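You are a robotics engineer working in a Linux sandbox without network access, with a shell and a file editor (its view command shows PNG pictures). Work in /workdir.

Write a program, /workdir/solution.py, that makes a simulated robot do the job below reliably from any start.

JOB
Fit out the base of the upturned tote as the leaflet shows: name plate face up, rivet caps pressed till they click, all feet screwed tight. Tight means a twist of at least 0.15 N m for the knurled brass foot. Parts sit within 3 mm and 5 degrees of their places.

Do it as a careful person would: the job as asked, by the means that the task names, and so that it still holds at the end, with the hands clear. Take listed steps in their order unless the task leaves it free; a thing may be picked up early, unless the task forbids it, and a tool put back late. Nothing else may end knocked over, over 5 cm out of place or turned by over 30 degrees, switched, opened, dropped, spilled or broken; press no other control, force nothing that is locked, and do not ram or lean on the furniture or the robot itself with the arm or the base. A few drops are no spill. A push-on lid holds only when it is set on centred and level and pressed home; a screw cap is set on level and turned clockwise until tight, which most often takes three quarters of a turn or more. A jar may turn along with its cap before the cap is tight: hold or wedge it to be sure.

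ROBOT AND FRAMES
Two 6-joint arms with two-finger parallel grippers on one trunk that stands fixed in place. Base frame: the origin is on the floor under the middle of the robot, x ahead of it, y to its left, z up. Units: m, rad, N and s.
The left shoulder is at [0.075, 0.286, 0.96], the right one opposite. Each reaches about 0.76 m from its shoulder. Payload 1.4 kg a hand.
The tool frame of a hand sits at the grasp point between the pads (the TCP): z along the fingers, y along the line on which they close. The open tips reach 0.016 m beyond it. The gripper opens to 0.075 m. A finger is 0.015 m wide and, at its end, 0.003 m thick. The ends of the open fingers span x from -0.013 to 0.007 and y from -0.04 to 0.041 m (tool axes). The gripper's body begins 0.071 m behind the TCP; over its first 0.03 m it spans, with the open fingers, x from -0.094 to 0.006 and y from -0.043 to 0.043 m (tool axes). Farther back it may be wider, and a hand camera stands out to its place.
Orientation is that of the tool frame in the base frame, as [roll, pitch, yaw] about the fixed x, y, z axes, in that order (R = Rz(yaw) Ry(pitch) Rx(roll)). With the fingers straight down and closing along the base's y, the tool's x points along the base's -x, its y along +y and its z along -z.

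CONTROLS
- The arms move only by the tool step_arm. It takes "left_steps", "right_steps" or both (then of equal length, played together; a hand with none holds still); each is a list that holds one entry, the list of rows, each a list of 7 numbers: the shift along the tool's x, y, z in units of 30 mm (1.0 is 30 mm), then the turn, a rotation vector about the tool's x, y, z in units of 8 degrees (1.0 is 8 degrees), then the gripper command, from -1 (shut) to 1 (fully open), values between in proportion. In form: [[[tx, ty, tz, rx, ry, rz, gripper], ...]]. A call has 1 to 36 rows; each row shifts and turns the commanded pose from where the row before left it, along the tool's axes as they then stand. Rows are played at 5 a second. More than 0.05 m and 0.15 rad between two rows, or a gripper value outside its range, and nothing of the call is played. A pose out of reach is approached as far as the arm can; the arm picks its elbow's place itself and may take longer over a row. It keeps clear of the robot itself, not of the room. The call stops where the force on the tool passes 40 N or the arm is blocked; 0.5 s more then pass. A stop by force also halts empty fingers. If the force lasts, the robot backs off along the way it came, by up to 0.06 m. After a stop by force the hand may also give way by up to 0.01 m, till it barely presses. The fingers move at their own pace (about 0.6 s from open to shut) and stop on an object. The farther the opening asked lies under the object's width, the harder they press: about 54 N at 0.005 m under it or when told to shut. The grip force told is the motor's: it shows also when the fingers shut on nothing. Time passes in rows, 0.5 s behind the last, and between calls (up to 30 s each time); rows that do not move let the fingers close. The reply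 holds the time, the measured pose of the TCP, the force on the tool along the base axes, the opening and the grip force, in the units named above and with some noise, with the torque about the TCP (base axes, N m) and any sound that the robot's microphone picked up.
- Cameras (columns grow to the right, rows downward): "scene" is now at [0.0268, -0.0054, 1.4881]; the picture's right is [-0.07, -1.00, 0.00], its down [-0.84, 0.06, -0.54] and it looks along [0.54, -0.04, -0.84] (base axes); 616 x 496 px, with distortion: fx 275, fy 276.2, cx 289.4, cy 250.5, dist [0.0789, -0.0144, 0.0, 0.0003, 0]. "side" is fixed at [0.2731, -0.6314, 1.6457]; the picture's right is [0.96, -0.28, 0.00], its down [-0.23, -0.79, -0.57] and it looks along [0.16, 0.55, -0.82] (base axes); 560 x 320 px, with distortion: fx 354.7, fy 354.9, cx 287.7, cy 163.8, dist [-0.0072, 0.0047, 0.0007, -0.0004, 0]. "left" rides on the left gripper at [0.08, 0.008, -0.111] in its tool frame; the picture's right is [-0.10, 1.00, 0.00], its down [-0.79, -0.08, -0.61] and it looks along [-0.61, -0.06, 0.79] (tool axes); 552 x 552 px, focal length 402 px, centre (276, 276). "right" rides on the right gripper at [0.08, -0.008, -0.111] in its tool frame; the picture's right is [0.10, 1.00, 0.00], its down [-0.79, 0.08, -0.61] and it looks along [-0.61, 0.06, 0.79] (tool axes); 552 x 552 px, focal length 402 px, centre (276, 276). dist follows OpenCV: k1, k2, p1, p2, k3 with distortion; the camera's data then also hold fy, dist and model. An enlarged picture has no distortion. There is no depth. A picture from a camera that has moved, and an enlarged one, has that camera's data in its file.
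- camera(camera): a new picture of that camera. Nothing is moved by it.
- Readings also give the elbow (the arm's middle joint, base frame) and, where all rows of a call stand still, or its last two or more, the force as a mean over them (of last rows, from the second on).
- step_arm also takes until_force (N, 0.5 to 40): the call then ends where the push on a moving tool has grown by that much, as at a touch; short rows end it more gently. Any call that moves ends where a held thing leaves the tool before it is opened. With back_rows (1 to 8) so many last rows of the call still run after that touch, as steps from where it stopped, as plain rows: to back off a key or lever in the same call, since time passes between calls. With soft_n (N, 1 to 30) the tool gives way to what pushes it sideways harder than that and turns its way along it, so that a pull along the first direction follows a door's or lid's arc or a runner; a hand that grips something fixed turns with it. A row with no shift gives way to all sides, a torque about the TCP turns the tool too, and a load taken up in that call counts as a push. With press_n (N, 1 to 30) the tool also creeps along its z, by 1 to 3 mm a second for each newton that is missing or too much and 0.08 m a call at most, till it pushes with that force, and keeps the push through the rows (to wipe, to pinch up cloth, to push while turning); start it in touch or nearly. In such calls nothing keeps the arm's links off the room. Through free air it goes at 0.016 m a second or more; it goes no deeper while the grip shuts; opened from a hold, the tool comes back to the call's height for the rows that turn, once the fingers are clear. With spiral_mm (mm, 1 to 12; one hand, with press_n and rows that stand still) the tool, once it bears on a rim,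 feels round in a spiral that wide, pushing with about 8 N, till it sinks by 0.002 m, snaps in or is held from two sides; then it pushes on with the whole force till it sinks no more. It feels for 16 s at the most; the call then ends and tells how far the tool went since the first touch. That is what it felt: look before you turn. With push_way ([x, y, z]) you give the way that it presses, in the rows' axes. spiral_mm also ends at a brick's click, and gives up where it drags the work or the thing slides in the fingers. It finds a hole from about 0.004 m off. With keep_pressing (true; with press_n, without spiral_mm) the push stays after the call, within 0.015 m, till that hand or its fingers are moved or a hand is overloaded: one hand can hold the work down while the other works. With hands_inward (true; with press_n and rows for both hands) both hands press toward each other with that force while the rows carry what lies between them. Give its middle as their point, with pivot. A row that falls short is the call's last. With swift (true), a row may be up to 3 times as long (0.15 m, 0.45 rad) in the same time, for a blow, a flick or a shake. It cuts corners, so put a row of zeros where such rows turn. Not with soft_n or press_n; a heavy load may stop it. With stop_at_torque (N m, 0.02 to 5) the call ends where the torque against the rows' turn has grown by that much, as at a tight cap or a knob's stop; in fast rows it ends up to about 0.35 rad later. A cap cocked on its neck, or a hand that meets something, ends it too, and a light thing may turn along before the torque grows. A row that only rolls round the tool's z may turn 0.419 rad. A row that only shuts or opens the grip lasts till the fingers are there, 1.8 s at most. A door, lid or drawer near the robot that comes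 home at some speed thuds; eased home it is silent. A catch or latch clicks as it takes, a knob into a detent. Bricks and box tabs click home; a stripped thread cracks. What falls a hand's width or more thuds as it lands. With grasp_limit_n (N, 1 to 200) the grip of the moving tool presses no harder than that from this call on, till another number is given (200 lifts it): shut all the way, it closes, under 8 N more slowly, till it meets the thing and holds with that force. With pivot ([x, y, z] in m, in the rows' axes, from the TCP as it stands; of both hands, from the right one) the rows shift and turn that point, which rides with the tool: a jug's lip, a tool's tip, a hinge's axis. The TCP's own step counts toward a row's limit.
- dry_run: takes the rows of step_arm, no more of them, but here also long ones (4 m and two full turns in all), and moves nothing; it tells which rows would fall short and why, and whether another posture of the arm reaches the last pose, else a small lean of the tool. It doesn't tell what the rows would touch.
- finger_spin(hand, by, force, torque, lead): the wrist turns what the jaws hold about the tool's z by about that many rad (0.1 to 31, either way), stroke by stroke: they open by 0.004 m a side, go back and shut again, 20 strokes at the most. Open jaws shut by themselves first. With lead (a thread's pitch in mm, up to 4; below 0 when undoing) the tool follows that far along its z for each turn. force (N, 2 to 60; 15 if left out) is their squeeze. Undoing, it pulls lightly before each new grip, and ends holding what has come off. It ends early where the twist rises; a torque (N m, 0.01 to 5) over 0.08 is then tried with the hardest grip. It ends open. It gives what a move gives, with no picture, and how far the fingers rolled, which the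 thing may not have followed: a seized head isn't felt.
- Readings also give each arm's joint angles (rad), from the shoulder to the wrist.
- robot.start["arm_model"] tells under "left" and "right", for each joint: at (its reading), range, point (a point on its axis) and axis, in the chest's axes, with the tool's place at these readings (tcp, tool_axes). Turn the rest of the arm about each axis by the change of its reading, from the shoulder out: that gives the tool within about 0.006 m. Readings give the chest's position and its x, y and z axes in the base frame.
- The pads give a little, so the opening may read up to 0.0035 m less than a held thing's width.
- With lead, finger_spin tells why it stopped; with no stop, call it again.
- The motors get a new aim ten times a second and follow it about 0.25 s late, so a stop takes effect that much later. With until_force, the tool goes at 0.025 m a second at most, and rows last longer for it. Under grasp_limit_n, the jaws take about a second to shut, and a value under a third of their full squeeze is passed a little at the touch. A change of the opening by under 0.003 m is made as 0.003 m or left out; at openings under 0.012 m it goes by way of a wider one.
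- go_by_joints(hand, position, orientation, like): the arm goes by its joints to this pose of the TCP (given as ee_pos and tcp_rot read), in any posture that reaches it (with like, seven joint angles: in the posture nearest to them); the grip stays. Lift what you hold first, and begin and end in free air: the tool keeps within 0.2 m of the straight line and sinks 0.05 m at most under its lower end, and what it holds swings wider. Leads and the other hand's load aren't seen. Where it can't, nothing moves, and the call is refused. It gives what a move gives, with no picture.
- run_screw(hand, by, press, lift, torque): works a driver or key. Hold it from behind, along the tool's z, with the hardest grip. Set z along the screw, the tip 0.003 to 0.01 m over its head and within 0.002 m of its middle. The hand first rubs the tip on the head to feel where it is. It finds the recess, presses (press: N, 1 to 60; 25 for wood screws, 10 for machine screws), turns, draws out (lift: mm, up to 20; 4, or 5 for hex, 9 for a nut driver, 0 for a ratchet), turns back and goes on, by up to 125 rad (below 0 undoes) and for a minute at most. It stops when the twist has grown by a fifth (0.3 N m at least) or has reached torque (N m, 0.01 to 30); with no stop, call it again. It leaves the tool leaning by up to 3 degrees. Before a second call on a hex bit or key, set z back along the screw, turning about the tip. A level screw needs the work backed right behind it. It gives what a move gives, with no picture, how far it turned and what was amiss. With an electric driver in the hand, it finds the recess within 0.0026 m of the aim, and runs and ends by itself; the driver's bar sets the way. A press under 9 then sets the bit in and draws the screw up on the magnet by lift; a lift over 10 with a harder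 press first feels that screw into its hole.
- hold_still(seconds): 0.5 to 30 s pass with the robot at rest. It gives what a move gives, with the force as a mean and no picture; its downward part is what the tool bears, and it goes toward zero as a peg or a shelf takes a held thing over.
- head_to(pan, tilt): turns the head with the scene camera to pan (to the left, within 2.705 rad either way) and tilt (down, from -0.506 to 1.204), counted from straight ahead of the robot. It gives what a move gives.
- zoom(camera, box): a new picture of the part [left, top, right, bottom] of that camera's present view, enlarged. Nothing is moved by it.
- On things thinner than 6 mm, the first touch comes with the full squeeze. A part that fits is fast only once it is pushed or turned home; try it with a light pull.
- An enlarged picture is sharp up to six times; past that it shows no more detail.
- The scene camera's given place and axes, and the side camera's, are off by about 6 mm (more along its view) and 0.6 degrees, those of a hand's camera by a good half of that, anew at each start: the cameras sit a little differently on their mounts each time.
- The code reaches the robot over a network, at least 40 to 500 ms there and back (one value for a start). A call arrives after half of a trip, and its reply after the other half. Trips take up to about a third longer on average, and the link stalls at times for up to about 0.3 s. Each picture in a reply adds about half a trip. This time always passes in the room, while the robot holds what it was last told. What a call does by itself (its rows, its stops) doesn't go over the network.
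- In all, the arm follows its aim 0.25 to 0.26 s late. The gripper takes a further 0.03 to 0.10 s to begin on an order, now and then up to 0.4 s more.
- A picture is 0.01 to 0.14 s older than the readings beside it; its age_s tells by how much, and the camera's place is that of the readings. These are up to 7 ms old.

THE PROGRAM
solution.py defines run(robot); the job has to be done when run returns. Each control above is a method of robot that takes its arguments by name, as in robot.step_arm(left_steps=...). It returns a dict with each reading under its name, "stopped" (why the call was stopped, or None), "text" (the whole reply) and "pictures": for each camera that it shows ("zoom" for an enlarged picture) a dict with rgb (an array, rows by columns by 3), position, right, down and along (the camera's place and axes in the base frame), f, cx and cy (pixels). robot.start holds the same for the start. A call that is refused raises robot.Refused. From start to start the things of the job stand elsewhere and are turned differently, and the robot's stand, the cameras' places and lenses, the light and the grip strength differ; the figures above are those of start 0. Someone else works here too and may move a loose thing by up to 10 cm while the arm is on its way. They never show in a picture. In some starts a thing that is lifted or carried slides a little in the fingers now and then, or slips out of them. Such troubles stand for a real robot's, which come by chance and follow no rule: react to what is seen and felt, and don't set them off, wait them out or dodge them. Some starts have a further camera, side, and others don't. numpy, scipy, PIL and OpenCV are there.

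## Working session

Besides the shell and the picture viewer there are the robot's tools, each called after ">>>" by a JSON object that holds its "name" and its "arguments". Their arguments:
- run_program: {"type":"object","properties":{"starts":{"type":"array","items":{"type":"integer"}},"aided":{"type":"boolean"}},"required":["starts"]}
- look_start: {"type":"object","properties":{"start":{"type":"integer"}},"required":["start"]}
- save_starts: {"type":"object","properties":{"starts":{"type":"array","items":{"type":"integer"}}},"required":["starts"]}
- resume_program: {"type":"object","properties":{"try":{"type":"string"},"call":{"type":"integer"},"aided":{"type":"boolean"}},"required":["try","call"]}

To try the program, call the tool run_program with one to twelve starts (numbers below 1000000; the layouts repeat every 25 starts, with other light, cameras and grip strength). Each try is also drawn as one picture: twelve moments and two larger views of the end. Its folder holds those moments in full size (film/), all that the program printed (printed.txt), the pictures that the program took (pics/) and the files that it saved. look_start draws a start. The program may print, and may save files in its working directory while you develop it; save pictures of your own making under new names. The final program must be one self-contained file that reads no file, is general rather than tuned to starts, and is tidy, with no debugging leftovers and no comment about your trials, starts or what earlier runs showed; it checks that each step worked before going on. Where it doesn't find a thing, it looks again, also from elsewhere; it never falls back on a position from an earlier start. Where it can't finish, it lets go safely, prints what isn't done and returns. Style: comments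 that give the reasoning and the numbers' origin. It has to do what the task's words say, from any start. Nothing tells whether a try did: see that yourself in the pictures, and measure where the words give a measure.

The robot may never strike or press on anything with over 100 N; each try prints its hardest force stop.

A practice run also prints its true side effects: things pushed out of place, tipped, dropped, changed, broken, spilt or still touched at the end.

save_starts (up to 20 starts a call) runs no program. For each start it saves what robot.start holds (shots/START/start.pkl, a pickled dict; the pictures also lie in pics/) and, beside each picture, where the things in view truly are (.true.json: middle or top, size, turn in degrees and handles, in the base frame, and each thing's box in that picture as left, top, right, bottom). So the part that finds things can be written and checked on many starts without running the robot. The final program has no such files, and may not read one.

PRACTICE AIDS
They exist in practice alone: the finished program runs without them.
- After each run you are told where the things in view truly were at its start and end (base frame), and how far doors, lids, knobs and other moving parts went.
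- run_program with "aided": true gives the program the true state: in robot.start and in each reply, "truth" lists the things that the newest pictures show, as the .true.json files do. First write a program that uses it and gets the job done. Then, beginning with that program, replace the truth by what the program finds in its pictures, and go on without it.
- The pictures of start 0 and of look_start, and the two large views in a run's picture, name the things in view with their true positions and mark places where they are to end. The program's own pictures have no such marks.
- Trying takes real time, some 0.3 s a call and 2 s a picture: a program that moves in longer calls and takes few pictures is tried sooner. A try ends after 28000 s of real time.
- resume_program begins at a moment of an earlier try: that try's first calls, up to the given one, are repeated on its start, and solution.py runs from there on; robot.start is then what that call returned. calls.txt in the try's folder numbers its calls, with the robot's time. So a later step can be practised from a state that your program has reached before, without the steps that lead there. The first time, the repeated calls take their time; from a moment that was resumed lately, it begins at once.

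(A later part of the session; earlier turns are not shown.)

```bash
cd /workdir && ls && wc -l src/* dev/*.py tools/*.py && cat tools/build.py && cat dev/common.py && cat dev/t16.py
```

```text
__pycache__
dev
lib.py
pics
runs
shots
solution.py
src
src_bak1
src_bak2
start0
tmp
tools
    77 src/a_geom.py
    27 src/b_dims.py
   215 src/c_view.py
   220 src/d_arm.py
    70 src/e_rig.py
   110 src/f_move.py
   203 src/g_parts.py
   352 src/h_bench.py
   166 src/i_hands.py
   230 src/i_survey.py
   304 src/j_work.py
   252 src/k_job.py
   100 dev/common.py
    23 dev/db.py
    26 dev/t1.py
    19 dev/t10.py
    32 dev/t11.py
    22 dev/t12.py
    11 dev/t13.py
    18 dev/t14.py
    11 dev/t15.py
     6 dev/t16.py
    12 dev/t17.py
    20 dev/t18.py
    25 dev/t2.py
    19 dev/t3.py
    29 dev/t4.py
    24 dev/t5.py
    20 dev/t6.py
    14 dev/t7.py
    10 dev/t8.py
    10 dev/t9.py
     6 tools/build.py
    15 tools/mont.py
    10 tools/tab.py
  2708 total
import glob,sys
src=''.join(open(f).read() for f in sorted(glob.glob('/workdir/src/*.py')))
open('/workdir/tmp/core.py','w').write(src)
if len(sys.argv)>1:
    src+='\n\n'+''.join(open(f).read() for f in sys.argv[1:])
open('/workdir/solution.py','w').write(src)
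import pickle, time
np.set_printoptions(precision=4,suppress=True,linewidth=200)
class Spy:
    """keeps the truth and the pictures"""
    def __init__(s,robot): s.r=robot; s.start=robot.start; s.Refused=robot.Refused; s.things=list(robot.start.get('truth') or []); s.n=0; s.pic=None
    def __getattr__(s,name):
        def f(**k):
            r=getattr(s.r,name)(**k); s.n+=1
            if r.get('truth'): s.things=r['truth']
            if r.get('pictures'): s.pic=list(r['pictures'].values())[0]
            return r
        return f
def draw(kind,view,T,img=None,col=(0,255,0),k=1):
    img=cv2.resize(view.rgb[...,::-1],None,fx=k,fy=k,interpolation=cv2.INTER_CUBIC) if img is None else img
    C=inv(view.T)@T
    for u,v in np.clip((view.pixels(apply(C,outline(kind,view,C)[0]))+0.5)*k-0.5,-1e4,1e4): cv2.circle(img,(int(u*16),int(v*16)),10,col,-1,cv2.LINE_AA,4)
    return img
class Dev(Job):
    verbose=False
    def __init__(s,robot):
        super().__init__(Spy(robot)); s.log=[]; s.off=s.all=None
    def look(s,camera,box=None):
        view=super().look(camera,box); arm=s.arms.get(camera); s.view=view
        s.log.append(dict(n=s.robot.n,cam=camera,box=box,pic=s.robot.pic,T=view.T,truth=s.robot.things,tote=s.bench.tote and s.bench.tote.T,H=s.H if s.held else None,
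                          M=inv(arm.camera_in_tool) if arm else None,read=arm and arm.read,q=arm and arm.q,way=arm and arm.way,cast=s.casts.get(camera),width=arm.width if arm else None))
        return view
    def note(s,*w):
        if w[0] in ('tote','held','view','bench','sink') and not s.verbose: return
        if w[0]=='dab': w=w+(s.tr(s.held.kind.name,(s.view.T@inv(s.view.stance[0].camera_in_tool))[:3,3]) or [0]*4)[1:4] if isinstance(s.tr(s.held.kind.name),tuple) else w
        print(s.robot.n,*[(x*1000).round(1).tolist() if isinstance(x,np.ndarray) else x for x in w])
    def find(s,name,near=None,things=None):
        L=[t for t in (things or s.robot.things) if name in t['name']]
        if near is not None: L.sort(key=lambda t:norm(np.array(t['centre'])[:2]-near[:2]))
        return L[0] if L else None
    def tr(s,name,near=None):
        t=s.find(name,near); b=s.find('bag')
        if not t or not b: return None
        return name,(apply(inv(flat(*b['centre'][:2],TOTE_Z,rad(b['yaw']))),t['centre'])*1000).round(1).tolist(),round(t['yaw']-b['yaw'],1),t['tilt'],'bag',b['centre'],b['yaw'],b['tilt']
    def say(s,arm,tag=''):
        ex=[l for l in s.reply['text'].split('\n') if not any(l.startswith(x) for x in('time','left_','right_','chest','head','left joints','right joints','stops so'))]
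        T=arm.tool
        print(s.robot.n,tag,s.reply['time'],T[:3,3],'z',T[:3,2].round(3),'yaw',round(np.degrees(np.arctan2(-T[0,1],T[1,1])),1),'F',arm.force,'T',arm.torque,'w',arm.width,arm.squeeze,ex)
    def shot(s,tag):
        v=s.view; img=None
        for k,at in s.bench.landmarks()+s.bench.fitted: img=draw(k,v,s.bench.tote.T@at,img,(255,0,0),k=2)
        if s.held: img=draw(s.held.kind,v,v.T@inv(v.stance[0].camera_in_tool)@s.H,img,k=2)
        cv2.imwrite(f'{s.robot.n:04d}_{tag}.jpg',img)
    def from_truth(s,things):
        b=s.bench; g=lambda n:[t for t in things if n in t['name']]
        t=g('plate')[0]; P=s.off@flat(*t['centre'][:2],REST_Z,rad(t['yaw']))
        b.loose=[Thing(PLATE,P,.004,.001,.005,.02)]+[Thing(RUNNER,s.off@flat(*t['centre'][:2],REST_Z,rad(t['yaw'])),.004,.001,.005,.02) for t in g('runner')]
        for k in (FOOT,CAP):
            for t in g(k.name):
                T=flat(*t['centre'][:2],BOARD_Z if t['centre'][2]>0.751 else TABLE_Z,0)
                if t['tilt']>170: T=T@frame(rot([np.pi,0,0]),(0,0,k.height))
                elif t['tilt']>10:
                    d=np.sign(t['centre'][0]-b.board[0,3]); T=frame(rot([0,d*rad(t['tilt']),0]),t['centre'])@frame(p=(0,0,-k.height/2))
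                b.loose.append(Thing(k,s.off@T,.004,.001,0.005 if t['tilt'] in (0,180) else 0.1,0))
    def startup(s,hands):
        s.all={(t['name'],tuple(t['centre'])):t for t in s.robot.things}
        s.find_bench()
        for h in hands:
            a=s.arms[h]; s.calibrate(a)
            print(h,'misfit',np.round(max(s.calibration.misfits),1))
        for l in s.log: s.all.update({(t['name'],tuple(t['centre'])):t for t in l['truth']})
        s.all=list(s.all.values())
        if s.all:
            t=s.find('bag',None,s.all); T=s.bench.tote.T; T0=flat(*t['centre'][:2],TOTE_Z,heading(T)+wrap(rad(t['yaw'])-heading(T),np.pi))
            s.off=T@inv(T0); s.from_truth(s.all); print(s.robot.n,'off',T[:3,3]-T0[:3,3],heading(s.off))
        s.keep(); pickle.dump(s.calibration,open('cal.pkl','wb')) if 0 else 0
    def keep(s,name='state'):
        d=dict(err={h:a.error for h,a in s.arms.items()},mount={h:a.mount for h,a in s.arms.items()},jaw={h:a.jaw for h,a in s.arms.items()},scene=s.calibration.scene,places=s.calibration.places,off=s.off,all=s.all,
               board=s.bench.board,tote=(s.bench.tote.T,s.bench.tote.covariance),casts=s.casts,loose=[(p.kind.name,p.T,p.covariance) for p in s.bench.loose],fitted=[(k.name,T) for k,T in s.bench.fitted],
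               held=s.held and (s.held.kind.name,s.held.T,s.held.covariance),H=s.H)
        pickle.dump(d,open(name+'.pkl','wb')); print('kept',name,'at call',s.robot.n)
    def save(s): pickle.dump(s.log,open('log.pkl','wb')); pickle.dump({k:v for k,v in s.robot.start.items()},open('start.pkl','wb'))
    def restore(s,path):
        d=pickle.load(open(f'/workdir/runs/{path}.pkl','rb')); c=s.calibration; b=s.bench; K={k.name:k for k in (FOOT,CAP,PLATE,RUNNER)}
        def thing(n,T,cov): t=Thing(K.get(n),T); t.covariance=cov; return t
        for h,a in s.arms.items(): a.error=d['err'][h]; a.mount=d['mount'][h]; a.jaw=d['jaw'][h]
        c.scene=d['scene']; c.places=d['places']; s.off=d['off']; s.all=d['all']
        b.board=d['board']; b.tote=thing(None,*d['tote']); s.casts=d['casts']; b.loose=[thing(*p) for p in d['loose']]; b.fitted=[(K[n],T) for n,T in d['fitted']]
        s.held=d['held'] and thing(*d['held']); s.H=d['H']
    def finish(s,kind,seat):
        s.shot('set_'+kind.name); super().finish(kind,seat); s.shot('done_'+kind.name)
        print(s.robot.n,'DONE',s.tr(kind.name,(inv(s.off)@s.bench.tote.T@seat)[:3,3]) if s.off is not None else kind.name,'t',s.reply['time'],'cpu',round(time.process_time()))
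    def call(s,control,**k):
        r=super().call(control,**k)
        if 'heard' in r['text'].lower(): print(s.robot.n,'HEARD',r['text'].lower().split('heard')[1][:60].split('\n')[0])
        if r['stopped'] and 'stop_at_torque' not in k: print(s.robot.n,'STOPPED',r['stopped'])
        return r
    def steps(s):
        for kind,seats in STEPS.items():
            for i,seat in enumerate(s.hardest_first(seats)):
                if any(k is kind and norm((at-seat)[:2,3])<0.005 for k,at in s.bench.fitted): continue
                if not s.fit(kind,seat): print('GAVE UP'); return
                s.keep(f'{kind.name}{i}')
        for a in s.arms.values(): s.park(a)
import os
START=int(os.getcwd().split('start')[-1].split('_')[0]) if 'start' in os.getcwd() else -1
def run(robot):
    s=Dev(robot)
    try:
        s.startup(['left','right']); b=s.bench
        b.loose=[]; s.search(); s.keep('found'); s.steps()
    finally: s.save()
```

```bash
cd /workdir && cat src/a_geom.py src/b_dims.py src/c_view.py src/d_arm.py
```

```text
import functools
import itertools

import cv2
import numpy as np
from scipy.optimize import least_squares
from scipy.spatial.transform import Rotation

HANDS = ("left", "right")
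UP = np.array([0.0, 0.0, 1.0])
rad = np.radians


def vec(*values):
    return np.array(values, float)


def norm(v):
    return float(np.linalg.norm(v))


def unit(v):
    return np.asarray(v, float) / np.linalg.norm(v)


def rot(rotvec):
    return cv2.Rodrigues(np.asarray(rotvec, float))[0]


def rot_z(angle):
    return rot([0.0, 0.0, angle])


def rotvec(R):
    return Rotation.from_matrix(R).as_rotvec()


def frame(R=None, p=(0.0, 0.0, 0.0)):
    T = np.eye(4)
    if R is not None:
        T[:3, :3] = R
    T[:3, 3] = p
    return T


def flat(x, y, z, yaw):
    """A level frame."""
    return frame(rot_z(yaw), (x, y, z))


def inv(T):
    return frame(T[:3, :3].T, -T[:3, :3].T @ T[:3, 3])


def apply(T, points):
    return np.asarray(points, float) @ T[:3, :3].T + T[:3, 3]


def nudge(x):
    """The small motion of a 6-vector: shift, then rotation vector."""
    return frame(rot(x[3:6]), x[:3])


def unnudge(T):
    return np.r_[T[:3, 3], rotvec(T[:3, :3])]


def shifted(T, by):
    return frame(T[:3, :3], T[:3, 3] + by)


def heading(T):
    return float(np.arctan2(T[1, 0], T[0, 0]))


def wrap(angle, period=2 * np.pi):
    return (angle + period / 2) % period - period / 2


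# ---------------------------------------------------------------------------------------------------------------
# Sizes of the bench, the kit and the hand (m), measured in enlarged pictures. Where things stand is always looked up.
# ---------------------------------------------------------------------------------------------------------------
TABLE_Z = 0.740
BOARD_Z = 0.749
REST_Z = 0.757                      # top of the slats on which the plate and the runners wait
PLINTH_Z = 0.761                    # top of the wooden plate under the tote
HANDLES_Z = 0.780
TOTE_Z = 0.8745                     # leather face of the tote; the tote's frame lies in its middle, x along its length
BOARD_HALF = vec(0.370, 0.150)
MAT_HALF = vec(0.368, 0.1458)       # the blue mat on the board
TOTE_HALF = vec(0.120, 0.060)
PLINTH_HALF = vec(0.135, 0.078)
HANDLES_HALF = vec(0.052, 0.079)
STITCH_HALF = vec(0.1142, 0.0545)   # the white seam round the leather face
STUDS = [vec(x, y, 0.0) for x in (0.086, -0.086) for y in (0.037, -0.037)]
POSTS = [vec(x, 0.0, 0.0) for x in (0.031, -0.031)]
# In the board's frame (x along it to the robot's right): the four slats, and the room behind it that the leaflet takes.
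FIXTURES = ([(0.245 + x, 0.075, (0.005, 0.025), REST_Z) for x in (-0.02, 0.02)]
            + [(-0.255 + x, 0.045, (0.005, 0.068), REST_Z) for x in (-0.059, 0.059)] + [(0, 0.45, (0.6, 0.2), 1.03)])

JAW_OPEN = 0.075
TIP_Z = 0.016                       # the fingers end this far beyond the TCP
TIP_CORNER = vec(0.007, 0.0016, 0.0135)  # corner of a fingertip nearest to the camera; y counts from the pad's face
DOWN = np.diag([-1.0, 1.0, -1.0])   # fingers down, camera on the robot's side


# ---------------------------------------------------------------------------------------------------------------
# Pictures
# ---------------------------------------------------------------------------------------------------------------
class View:
    """One picture, its camera, and colour maps that shadows hardly change.

    blue   = log(B/R): about -0.8 on leather, -0.5 on wood, 0 on grey things, +0.25 on the mat.
    yellow = log(G/R) - 0.42 blue: near 0 on all of those and 0.1 to 0.25 on brass.
    """

    def __init__(self, picture):
        self.rgb = np.asarray(picture["rgb"])
        axes = np.array([picture["right"], picture["down"], picture["along"]], float).T
        self.told = frame(Rotation.from_matrix(axes).as_matrix(), picture["position"])
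        self.T = self.told              # replaced by the calibrated pose where there is one
        self.f = float(picture["f"])
        self.focal = vec(self.f, picture.get("fy", self.f))
        self.centre = vec(picture["cx"], picture["cy"]) - 0.5
        self.dist = np.array(picture.get("dist", np.zeros(5)), float)
        smooth = np.log(cv2.GaussianBlur(self.rgb.astype(np.float32) + 4, (0, 0), 0.7))
        self.light = smooth.mean(2)
        self.blue = smooth[..., 2] - smooth[..., 0]
        self.yellow = smooth[..., 1] - smooth[..., 0] - 0.42 * self.blue
        self.hidden = np.zeros(self.light.shape, np.uint8)

    def balance(self, cast):
        """Takes out the camera's colour cast."""
        self.blue, self.yellow = self.blue - np.float32(cast[0]), self.yellow - np.float32(cast[1])

    def pixels(self, X):
        """Pixels of points in the camera's frame."""
        n = X[..., :2] / np.maximum(X[..., 2:], 1e-3)
        if self.dist.any():
            k1, k2, _, _, k3 = self.dist
            r2 = np.minimum((n ** 2).sum(-1, keepdims=True), 3.0)
            n = n * (1 + r2 * (k1 + r2 * (k2 + r2 * k3)))
        return n * self.focal + self.centre

    def project(self, points):
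        return self.pixels(apply(inv(self.T), points))

    def rays(self, uv):
        """Directions through pixels, in the camera's frame, scaled to z = 1."""
        n = (np.asarray(uv, float) - self.centre) / self.focal
        if self.dist.any():
            n = cv2.undistortPoints(n.reshape(-1, 1, 2), np.eye(3), self.dist).reshape(n.shape)
        return np.concatenate([n, np.ones_like(n[..., :1])], -1)

    def on_level(self, uv, z):
        """Where the rays through pixels meet the height z."""
        d = self.rays(uv) @ self.T[:3, :3].T
        return self.T[:3, 3] + d * (z - self.T[2, 3]) / np.minimum(d[..., 2:], -1e-3)

    def sample(self, image, uv):
        """Values of a map at a grid of pixels; NaN outside the picture."""
        uv = uv.astype(np.float32)
        return cv2.remap(image, uv[..., 0], uv[..., 1], cv2.INTER_LINEAR,
                         borderMode=cv2.BORDER_CONSTANT, borderValue=(np.nan,) * 4)


class Rectangle:
    """A level rectangle of known size and height whose sides can be followed in a picture."""

    def __init__(self, half, z, pitch, response):
        self.z, self.pitch, self.response = z, pitch, response
        # Middle, direction, outward normal and half length of each side.
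        self.sides = ([(vec(0, s * half[1], 0), vec(1, 0, 0), vec(0, s, 0), half[0]) for s in (1, -1)]
                      + [(vec(s * half[0], 0, 0), vec(0, 1, 0), vec(s, 0, 0), half[1]) for s in (1, -1)])
        self.points = np.array([(side, *(middle + t * along)) for side, (middle, along, _, length) in enumerate(self.sides)
                                for t in np.arange(-length, length, 6 * pitch)])

    def marks(self, view, C, reach, slant):
        """Points on the sides as rows (side, x/z, y/z). C is the rectangle's supposed pose in the camera. The strip
        round each side is laid flat and searched for the best straight line within reach (m) and slant (rad)."""
        marks = []
        step = self.pitch * (0.2 if reach < 0.006 else 0.5)
        for side, (middle, along, out, half) in enumerate(self.sides):
            t = np.arange(-half + 0.004, half - 0.004, self.pitch)
            width = reach + half * slant + 6 * self.pitch
            d = np.arange(-width, width, step)
            X = apply(C, middle + t[:, None, None] * along + d[None, :, None] * out)
            uv = np.where(X[..., 2:] > 0.03, view.pixels(X), -9)
            shown = view.sample(1 - view.hidden.astype(np.float32), uv) > 0.99
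            maps = [cv2.blur(np.nan_to_num(view.sample(image, uv)), (1, 5)) for image in (view.blue, view.yellow, view.light)]
            margin = round(4 * self.pitch / step)
            shown = cv2.erode(shown.astype(np.uint8), np.ones((5, 2 * margin + 1)), borderValue=0) > 0
            response = np.where(shown, self.response(*maps, lambda image, by: np.roll(image, -round(by / step), 1)), 0)
            best = (1.2, None, None)    # about ten rows of a clear line
            for s in np.arange(-slant, slant + 1e-9, step / half):
                shear = np.float32([[1, s * self.pitch / step, s * t[0] / step], [0, 1, 0]])
                score = cv2.warpAffine(np.minimum(response, 0.25).astype(np.float32), shear, response.shape[::-1],
                                       flags=cv2.INTER_LINEAR | cv2.WARP_INVERSE_MAP).sum(0) * (np.abs(d) <= reach)
                if score.max() > best[0]:
                    best = (score.max(), s, d[score.argmax()])
            if best[1] is None:
                continue
            near = np.abs(d[None] - best[2] - best[1] * t[:, None]) < 2 * self.pitch
            weight = response ** 2 * near * (shown | ~near).all(1, keepdims=True)
            for i in range(0, len(t), 6):
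                w = weight[i:i + 6]
                if (w.max(1) > 0.04 ** 2).sum() >= 4:
                    X = apply(C, middle + (along * (w.sum(1) @ t[i:i + 6]) + out * (w.sum(0) @ d)) / w.sum())
                    marks.append((side, X[0] / X[2], X[1] / X[2]))
        return np.array(marks).reshape(-1, 3)

    def errors(self, marks, C, f):
        """Pixel distances of the marks from the sides, if the rectangle lies at C."""
        lines = np.array([np.cross(apply(C, middle), C[:3, :3] @ along) for middle, along, _, _ in self.sides])
        lines = (lines / np.linalg.norm(lines[:, :2], axis=1)[:, None])[marks[:, 0].astype(int)]
        return ((lines[:, :2] * marks[:, 1:]).sum(1) + lines[:, 2]) * f

    def information(self, marks, C, f):
        """The information matrix of the pose C, for a small motion in the camera's axes. A mark is good to 0.2 px, but
        a whole view to no better than 0.3 mm and 0.1 degrees, which is what the calibration leaves unexplained."""
        errors = self.errors(marks, C, f)
        J = np.array([self.errors(marks, nudge(d * 1e-6) @ C, f) - errors for d in np.eye(6)]).T / 1e-6 / 0.2
        return np.linalg.inv(np.linalg.inv(J.T @ J + np.eye(6)) + np.diag(np.r_[[0.0003] * 3, rad([0.1] * 3)] ** 2))

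    def fit(self, view, C, reach=0.008):
        """The pose in the camera, its information matrix and the number of sides seen; or None."""
        doubt = np.r_[[reach / 2] * 3, [reach * 2] * 3]
        x = np.zeros(6)
        for window in [reach] * (reach > 0.012) + [min(reach, 0.008), 0.002]:
            marks = self.marks(view, nudge(x) @ C, window, window / self.sides[0][3] * 0.8)
            if len(marks) < 8:
                return None
            x = least_squares(lambda x: np.r_[self.errors(marks, nudge(x) @ C, view.f) / 0.2, x / doubt], x,
                              x_scale=doubt, loss="soft_l1", f_scale=2, max_nfev=30).x
        C = nudge(x) @ C
        marks = marks[np.abs(self.errors(marks, C, view.f)) < 0.6]
        seen = np.bincount(marks[:, 0].astype(int), minlength=4) >= 4
        marks = marks[seen[marks[:, 0].astype(int)]]
        return (C, self.information(marks, C, view.f), int(seen.sum())) if seen.any() else None


def seam_response(blue, yellow, light, beyond):
    """A pale ridge with the same leather on both flanks."""
    flanks = np.array([beyond(blue, by) for by in (0.0024, -0.0024, 0.0036, -0.0036)])
    leather = (flanks.max(0) < -0.35) & (np.ptp(flanks, axis=0) < 0.17) & (np.abs(yellow) < 0.13)
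    return np.maximum(blue - flanks.max(0) - 0.03, 0) * leather


def mat_response(blue, yellow, light, beyond):
    """A step from the blue mat to wood, which is lighter than the runners and less yellow than brass."""
    inner, outer = ([beyond(image, by) for image in (blue, yellow, light)] for by in (-0.005, 0.005))
    mat_to_wood = (inner[0] > -0.1) & (inner[0] - outer[0] > 0.3) & (outer[2] > inner[2] - 0.1) & (outer[1] - inner[1] < 0.09)
    return np.maximum(beyond(blue, -0.001) - beyond(blue, 0.001) - 0.03, 0) * mat_to_wood


SEAM = Rectangle(STITCH_HALF, TOTE_Z, 0.001, seam_response)
MAT = Rectangle(MAT_HALF, BOARD_Z, 0.002, mat_response)


def aim_at_mat(view, C):
    """The turn of the camera, within 8 degrees, that best lays the mat's sides (at C) on steps from blue to wood."""
    inner, outer = (apply(C, [p + by * MAT.sides[int(side)][2] for side, *p in MAT.points]) for by in (-0.012, 0.012))
    blue = cv2.GaussianBlur(np.clip(view.blue, -0.3, 0.1), (0, 0), view.f / 150) + np.where(view.hidden, np.nan, 0).astype(np.float32)
    turns = rad(np.array(list(itertools.product(np.arange(-8, 8.1, 0.7), np.arange(-8, 8.1, 0.7), np.arange(-7, 7.1, 1.4)))))
    R = Rotation.from_rotvec(turns).as_matrix().transpose(0, 2, 1)
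    score = np.nansum(view.sample(blue, view.pixels(inner @ R)) - view.sample(blue, view.pixels(outer @ R)), 1)
    return frame(rot(turns[np.argmax(score - 60 * (turns ** 2).sum(1))]))


def fingertips(view, M, width):
    """Rays to the corners of both fingertips, or None unless both stand dark against plain wood or leather."""
    rays = []
    for side in (-1, 1):
        u, v = view.pixels(apply(M, TIP_CORNER * (1, side, 1) + (0, side * width / 2, 0))).round().astype(int)
        patch = view.rgb[v - 28:v + 36, u - 30:u + 30, 0].astype(np.float32)
        patch = cv2.resize(cv2.GaussianBlur(patch, (0, 0), 0.5), None, fx=8, fy=8, interpolation=cv2.INTER_CUBIC)
        finger, ground = np.percentile(patch, (4, 60))
        dark = cv2.morphologyEx((patch < (finger + ground) / 2).astype(np.uint8), cv2.MORPH_OPEN, np.ones((9, 9)))
        _, labels = cv2.connectedComponents(dark)
        if ground < 1.7 * finger or not labels[-1].any():
            return None
        rows, columns = np.nonzero(labels == np.bincount(labels[-1][labels[-1] > 0]).argmax())
        top, middle = rows.min(), int(columns[rows < rows.min() + 16].mean())
        if top < 56 or not 56 < middle < patch.shape[1] - 56 or top > len(patch) - 56 or (rows < top + 24).sum() > 1400:
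            return None
        beyond = patch[top - 56:top - 20, middle - 56:middle + 56]
        if beyond.min() < 0.75 * beyond.max() or view.blue[v - 28 + (top - 36) // 8, u - 30 + middle // 8] > -0.25:
            return None
        # The edge lies halfway between the brightness of the finger and that of the ground just beyond it.
        window = patch[top - 32:top + 48, middle - 48:middle + 48]
        rows, columns = np.nonzero(window < (np.median(beyond) + np.percentile(window, 5)) / 2)
        tip = vec(middle - 48 + columns[rows < rows.min() + 16].mean() + 0.5, top - 32 + rows.min()) / 8 - 0.5
        rays.append(view.rays(tip + (u - 30, v - 28)))
    return np.array(rays)


def patches(view, image, z, half, pitch):
    """Yields (contrast, pose) of the level rectangles at the height z that stand out most in a map, best first. The
    contrast is taken against the most similar of the four neighbouring strips, so that corners and bands count little."""
    middle, reach = vec(0.45, -0.07, z), 0.62
    grid = middle + np.stack(np.meshgrid(*[np.arange(-reach, reach, pitch)] * 2, [0.0]), -1)[:, :, 0]
    uv = np.where(apply(inv(view.T), grid)[..., 2:] > 0.03, view.project(grid), -9)
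    level = np.nan_to_num(view.sample(np.where(view.hidden, 0, image).astype(np.float32), uv))
    (a, b), rim = np.round(half / pitch).astype(int), int(np.ceil((0.003 + 0.1 * half[1]) / pitch))
    best, yaws = np.full(level.shape, -np.inf), np.zeros(level.shape)
    for yaw in np.arange(-180, 0, 2) if a > b else [0]:
        turn = cv2.getRotationMatrix2D((reach / pitch,) * 2, float(yaw), 1)
        turned = cv2.warpAffine(level, turn, level.shape)
        sides, ends = cv2.blur(turned, (2 * a + 1, 2 * rim + 1)), cv2.blur(turned, (2 * rim + 1, 2 * b + 1))
        around = np.max([np.roll(strips, way * (n + rim + 2), axis) for way in (-1, 1)
                         for strips, n, axis in ((sides, b, 0), (ends, a, 1))], 0)
        contrast = cv2.warpAffine(cv2.blur(turned, (2 * a + 1, 2 * b + 1)) - around, turn, level.shape, flags=cv2.WARP_INVERSE_MAP)
        yaws, best = np.where(contrast > best, rad(yaw), yaws), np.maximum(contrast, best)
    best[(np.abs(grid - middle)[..., :2] > (0.35, 0.6 - half[0])).any(-1)] = -np.inf
    while True:
        at = np.unravel_index(best.argmax(), best.shape)
        T = flat(*grid[at], yaws[at])
        yield best[at], T
        best[(np.abs(apply(inv(T), grid)[..., :2]) < 1.5 * half + 0.004).all(-1)] = -np.inf


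# ---------------------------------------------------------------------------------------------------------------
# Arms: kinematics, and calibration against the bench
# ---------------------------------------------------------------------------------------------------------------
JOINTS = [0, 1, 3, 4, 5, 6]         # the third of the seven readings is a dummy


def adjoint(T):
    """Carries a small motion (shift, turn) from the frame of T into the frame that T is given in."""
    R, p = T[:3, :3], T[:3, 3]
    return np.block([[R, np.cross(p, R.T).T], [np.zeros((3, 3)), R]])


class Arm:
    """One arm. "Read" poses and angles are those of the motors; "true" ones have the calibrated error added.

    The error has 16 terms: six joint offsets, the sag per N m of the three pitch joints, the play of the first joint,
    and six for how the camera sits on the hand.
    """
    PRIOR = np.r_[np.zeros(6), rad([0.03, 0.2, 0.3, -0.12]), np.zeros(6)]
    SPREAD = np.r_[rad([1.0, 1.0, 2.5, 2.5, 2.5, 3.0]), rad([0.08, 0.3, 0.4, 0.04]), 0.004, 0.004, 0.008, rad([0.3] * 3)]
    STIFFNESS = vec(80, 80, 75, 11, 10, 10)     # N m/rad, from the force readings against the lag of each joint
    FRICTION = vec(1.3, 7.3, 4.9, 3.2, 0.6, 2.5) / 1000     # rad by which each joint trails its command, from small steps

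    def __init__(self, start, hand, view):
        model = start["arm_model"][hand]
        chest = frame(np.array(start["chest axes"], float).T, start["chest position"])
        self.hand = hand
        self.at = np.array(model["at"])[JOINTS]
        self.limits = np.array(model["range"])[JOINTS].T
        self.limits[0, 2] = 0.45        # the elbow is straight at 0.24, and near there it moves wildly for small steps
        self.points = apply(chest, np.array(model["point"])[JOINTS])
        self.axes = np.array([unit(chest[:3, :3] @ a) for a in np.array(model["axis"])[JOINTS]])
        self.tool_at = chest @ frame(Rotation.from_matrix(np.array(model["tool_axes"]).T).as_matrix(), model["tcp"])
        self.base = self.points[0]
        self.error = self.PRIOR.copy()
        self.way = 0.0                  # the way the first joint last turned, which takes up its play
        self.q = None
        self.command = None             # joint angles asked of it while it bears on something
        self.lead = np.zeros(6)         # what is added to the command to make up for the friction
        self.setbacks = []              # tool poses at which something went wrong
        self.note(start)
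        self.jaw = min(self.width, JAW_OPEN) if start[hand + "_grasp_force"] < 5 else 0.0
        self.mount = inv(self.read) @ view.told
        self.lens = view.f, len(view.rgb)

    def note(self, reply):
        q = np.array(reply[self.hand + "_joint angles"])[JOINTS]
        if self.q is not None:
            self.way = float(np.clip(self.way + (q[0] - self.q[0]) / abs(self.PRIOR[9]), -1, 1))
        self.q = q
        self.read = frame(Rotation.from_euler("xyz", reply[self.hand + "_tcp_rot"]).as_matrix(), reply[self.hand + "_ee_pos"])
        self.width = reply[self.hand + "_width"]
        self.squeeze = reply[self.hand + "_grasp_force"]
        self.force = np.array(reply.get(self.hand + "_mean force", reply[self.hand + "_wrist_force"]), float)
        self.torque = np.array(reply[self.hand + "_torque"], float)

    def chain(self, q):
        """The tool's pose, and a point and the axis of each joint."""
        R, p = np.eye(3), np.zeros(3)
        points, axes = np.empty((6, 3)), np.empty((6, 3))
        for i in range(6):
            points[i], axes[i] = R @ self.points[i] + p, R @ self.axes[i]
            R = R @ rot(self.axes[i] * (q[i] - self.at[i]))
            p = points[i] - R @ self.points[i]
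        return frame(R, p) @ self.tool_at, points, axes

    def error_map(self, q, way):
        """The matrix that turns the first ten error terms into errors of the joint angles."""
        tool, points, axes = self.chain(q)
        masses = [(1.2, (points[1] + points[2]) / 2), (1.0, (points[2] + points[3]) / 2),
                  (1.5, apply(tool, (-0.044, 0, -0.14)))]      # rough; the sag terms take up the scale
        B = np.eye(6, 10)
        for j in (1, 2, 3):
            moment = sum(m * (c - points[j]) for m, c in masses[j - 1:]) * 9.81
            B[j, 5 + j] = moment[0] * axes[j, 1] - moment[1] * axes[j, 0]
        B[0, 9] = way
        return B

    def true_angles(self, q, way=0.0):
        return q + self.error_map(q, way) @ self.error[:10]

    def true_pose(self, q, way=0.0):
        return self.chain(self.true_angles(q, way))[0]

    @property
    def correction(self):
        """Takes read poses near the present one to true poses."""
        return self.true_pose(self.q, self.way) @ inv(self.chain(self.q)[0])

    @property
    def tool(self):
        return self.correction @ self.read

    @property
    def camera_in_tool(self):
        return self.mount @ nudge(self.error[10:])

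    def give(self, q, point, force, torque=(0, 0, 0)):
        """How far the command must lie beyond the joint angles q for the hand to exert a force at a point."""
        _, points, axes = self.chain(self.true_angles(q))
        return (np.cross(axes, point - points) @ force + axes @ torque) / self.STIFFNESS

    def solve(self, T, seed=None, margin=0.04):
        """Read joint angles that put the tool truly at T, or None if they lie within margin of a joint's end."""
        if seed is None:
            azimuth = np.arctan2(*(T[:3, 3] - 0.2 * T[:3, 2] - self.base)[1::-1])
            seed = vec(azimuth * self.axes[0, 2], 0.6, 1.4, 1.0, np.pi / 2, 0.0)
            tool, _, axes = self.chain(seed)
            own_x = tool[:3, :3].T @ T[:3, 0]
            seed[5] = np.clip(np.arctan2(own_x[1], own_x[0]) * (axes[5] @ tool[:3, 2]), -2, 2)
        q = np.array(seed, float)
        low, high = self.limits[0] + margin, self.limits[1] - margin
        last = np.inf
        for i in range(30):
            if i < 8:
                offset = self.true_angles(q) - q
            tool, points, axes = self.chain(q + offset)
            miss = np.r_[T[:3, 3] - tool[:3, 3], 0.3 * cv2.Rodrigues(T[:3, :3] @ tool[:3, :3].T)[0].ravel()]
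            if norm(miss) < 3e-5:
                return q
            if i > 4 and norm(miss) > 0.93 * last:
                return None
            last = norm(miss)
            J = np.vstack([np.cross(axes, tool[:3, 3] - points).T, 0.3 * axes.T])
            step = np.linalg.solve(J.T @ J + 1e-6 * np.eye(6), J.T @ miss)
            q = np.clip(q + step * min(1.0, 0.5 / np.abs(step).max()), low, high)
        return None


def stance_at(arm, q, way=0.0):
    """What the error of a hand's camera depends on."""
    return arm, arm.error_map(q, way), q


class Calibration:
    """Fits both arms' errors, the scene camera's error and the places of the mat and the tote to all views of them and
    of the fingertips. Both are level rectangles of known size, so a view of either gives the camera's pose against it.

    The unknowns, in order: 16 for each arm, 6 for the scene camera, and x, y and yaw for the mat and for the tote.
    """
    TARGETS = (MAT, SEAM)
    SPREAD = np.r_[Arm.SPREAD, Arm.SPREAD, 0.005, 0.005, 0.012, rad([0.5] * 3), [0.05, 0.05, 0.2] * 2]
    COLUMNS = {"left": slice(0, 16), "right": slice(16, 32)}

    def __init__(self, arms):
        self.arms = arms
        self.scene = np.zeros(6)
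        self.places = np.zeros((2, 3))
        self.covariance = np.diag(self.SPREAD ** 2)
        self.views = []
        self.tips = []

    def place(self, i):
        x, y, yaw = self.places[i]
        return flat(x, y, self.TARGETS[i].z, yaw)

    def camera(self, view):
        """The true pose of a picture's camera."""
        if view.stance is None:
            return view.told @ nudge(self.scene)
        arm, B, q = view.stance
        return arm.chain(q + B @ arm.error[:10])[0] @ inv(arm.chain(q)[0]) @ view.told @ nudge(arm.error[10:])

    @staticmethod
    def sensitivity(stance, camera):
        """How a hand's camera moves, in its own axes, with each of the arm's error terms."""
        arm, B, q = stance
        _, points, axes = arm.chain(q + B @ arm.error[:10])
        return np.c_[adjoint(inv(camera)) @ np.vstack([np.cross(points, axes).T, axes.T]) @ B, np.eye(6)]

    def measure(self, view, *reaches):
        """Finds the mat and the seam in a picture, each within its reach of where it should be (0: not at all)."""
        view.T, view.fits = self.camera(view), []
        for i, reach in enumerate(reaches):
            C = inv(view.T) @ self.place(i)
            fit = reach and self.TARGETS[i].fit(view, aim_at_mat(view, C) @ C if reach > 0.02 else C, reach)
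            if fit:
                view.fits.append((i, *fit))
        if view not in self.views:
            self.views.append(view)

    def update(self):
        """Three Gauss-Newton rounds. A view that fits badly counts for little."""
        prior = np.r_[Arm.PRIOR, Arm.PRIOR, np.zeros(6), self.places.ravel()]
        z = np.r_[self.arms["left"].error, self.arms["right"].error, self.scene, self.places.ravel()]
        for slack in (400, 100, 25):
            rows, misses = [], []
            for view in self.views:
                view.T = self.camera(view)
                for i, C, information, _ in view.fits:
                    x, y, _ = self.places[i]
                    J = np.zeros((6, len(z)))
                    J[:, 38 + 3 * i:41 + 3 * i] = adjoint(inv(view.T)) @ np.array(
                        [[1, 0, 0, 0, 0, 0], [0, 1, 0, 0, 0, 0], [y, -x, 0, 0, 0, 1]], float).T
                    if view.stance is None:
                        J[:, 32:38] = -np.eye(6)
                    else:
                        J[:, self.COLUMNS[view.stance[0].hand]] = -self.sensitivity(view.stance, view.T)
                    weight = np.linalg.cholesky(information).T
                    rows.append(weight @ J)
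                    misses.append(weight @ unnudge(inv(view.T) @ self.place(i) @ inv(C)))
            for arm, width, rays in self.tips:
                for side, ray in zip((-1, 1), rays):
                    X = apply(inv(arm.camera_in_tool), TIP_CORNER * (1, side, 1) + (0, side * width / 2, 0))
                    across = np.c_[np.eye(2), -ray[:2]] / 0.00015
                    J = np.zeros((2, len(z)))
                    J[:, self.COLUMNS[arm.hand]][:, 10:] = across @ np.c_[-np.eye(3), np.cross(X, np.eye(3)).T]
                    rows.append(J)
                    misses.append(across @ X)
            self.misfits = [norm(miss) for miss in misses]
            trust = [1 / np.sqrt(1 + misfit ** 2 / slack) for misfit in self.misfits]
            J = np.vstack([np.diag(1 / self.SPREAD)] + [t * row for t, row in zip(trust, rows)])
            miss = np.concatenate([(z - prior) / self.SPREAD] + [t * miss for t, miss in zip(trust, misses)])
            self.covariance = np.linalg.inv(J.T @ J)
            z = z - self.covariance @ J.T @ miss
            for hand, columns in self.COLUMNS.items():
                self.arms[hand].error = z[columns]
            self.scene, self.places = z[32:38], z[38:].reshape(2, 3)
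```

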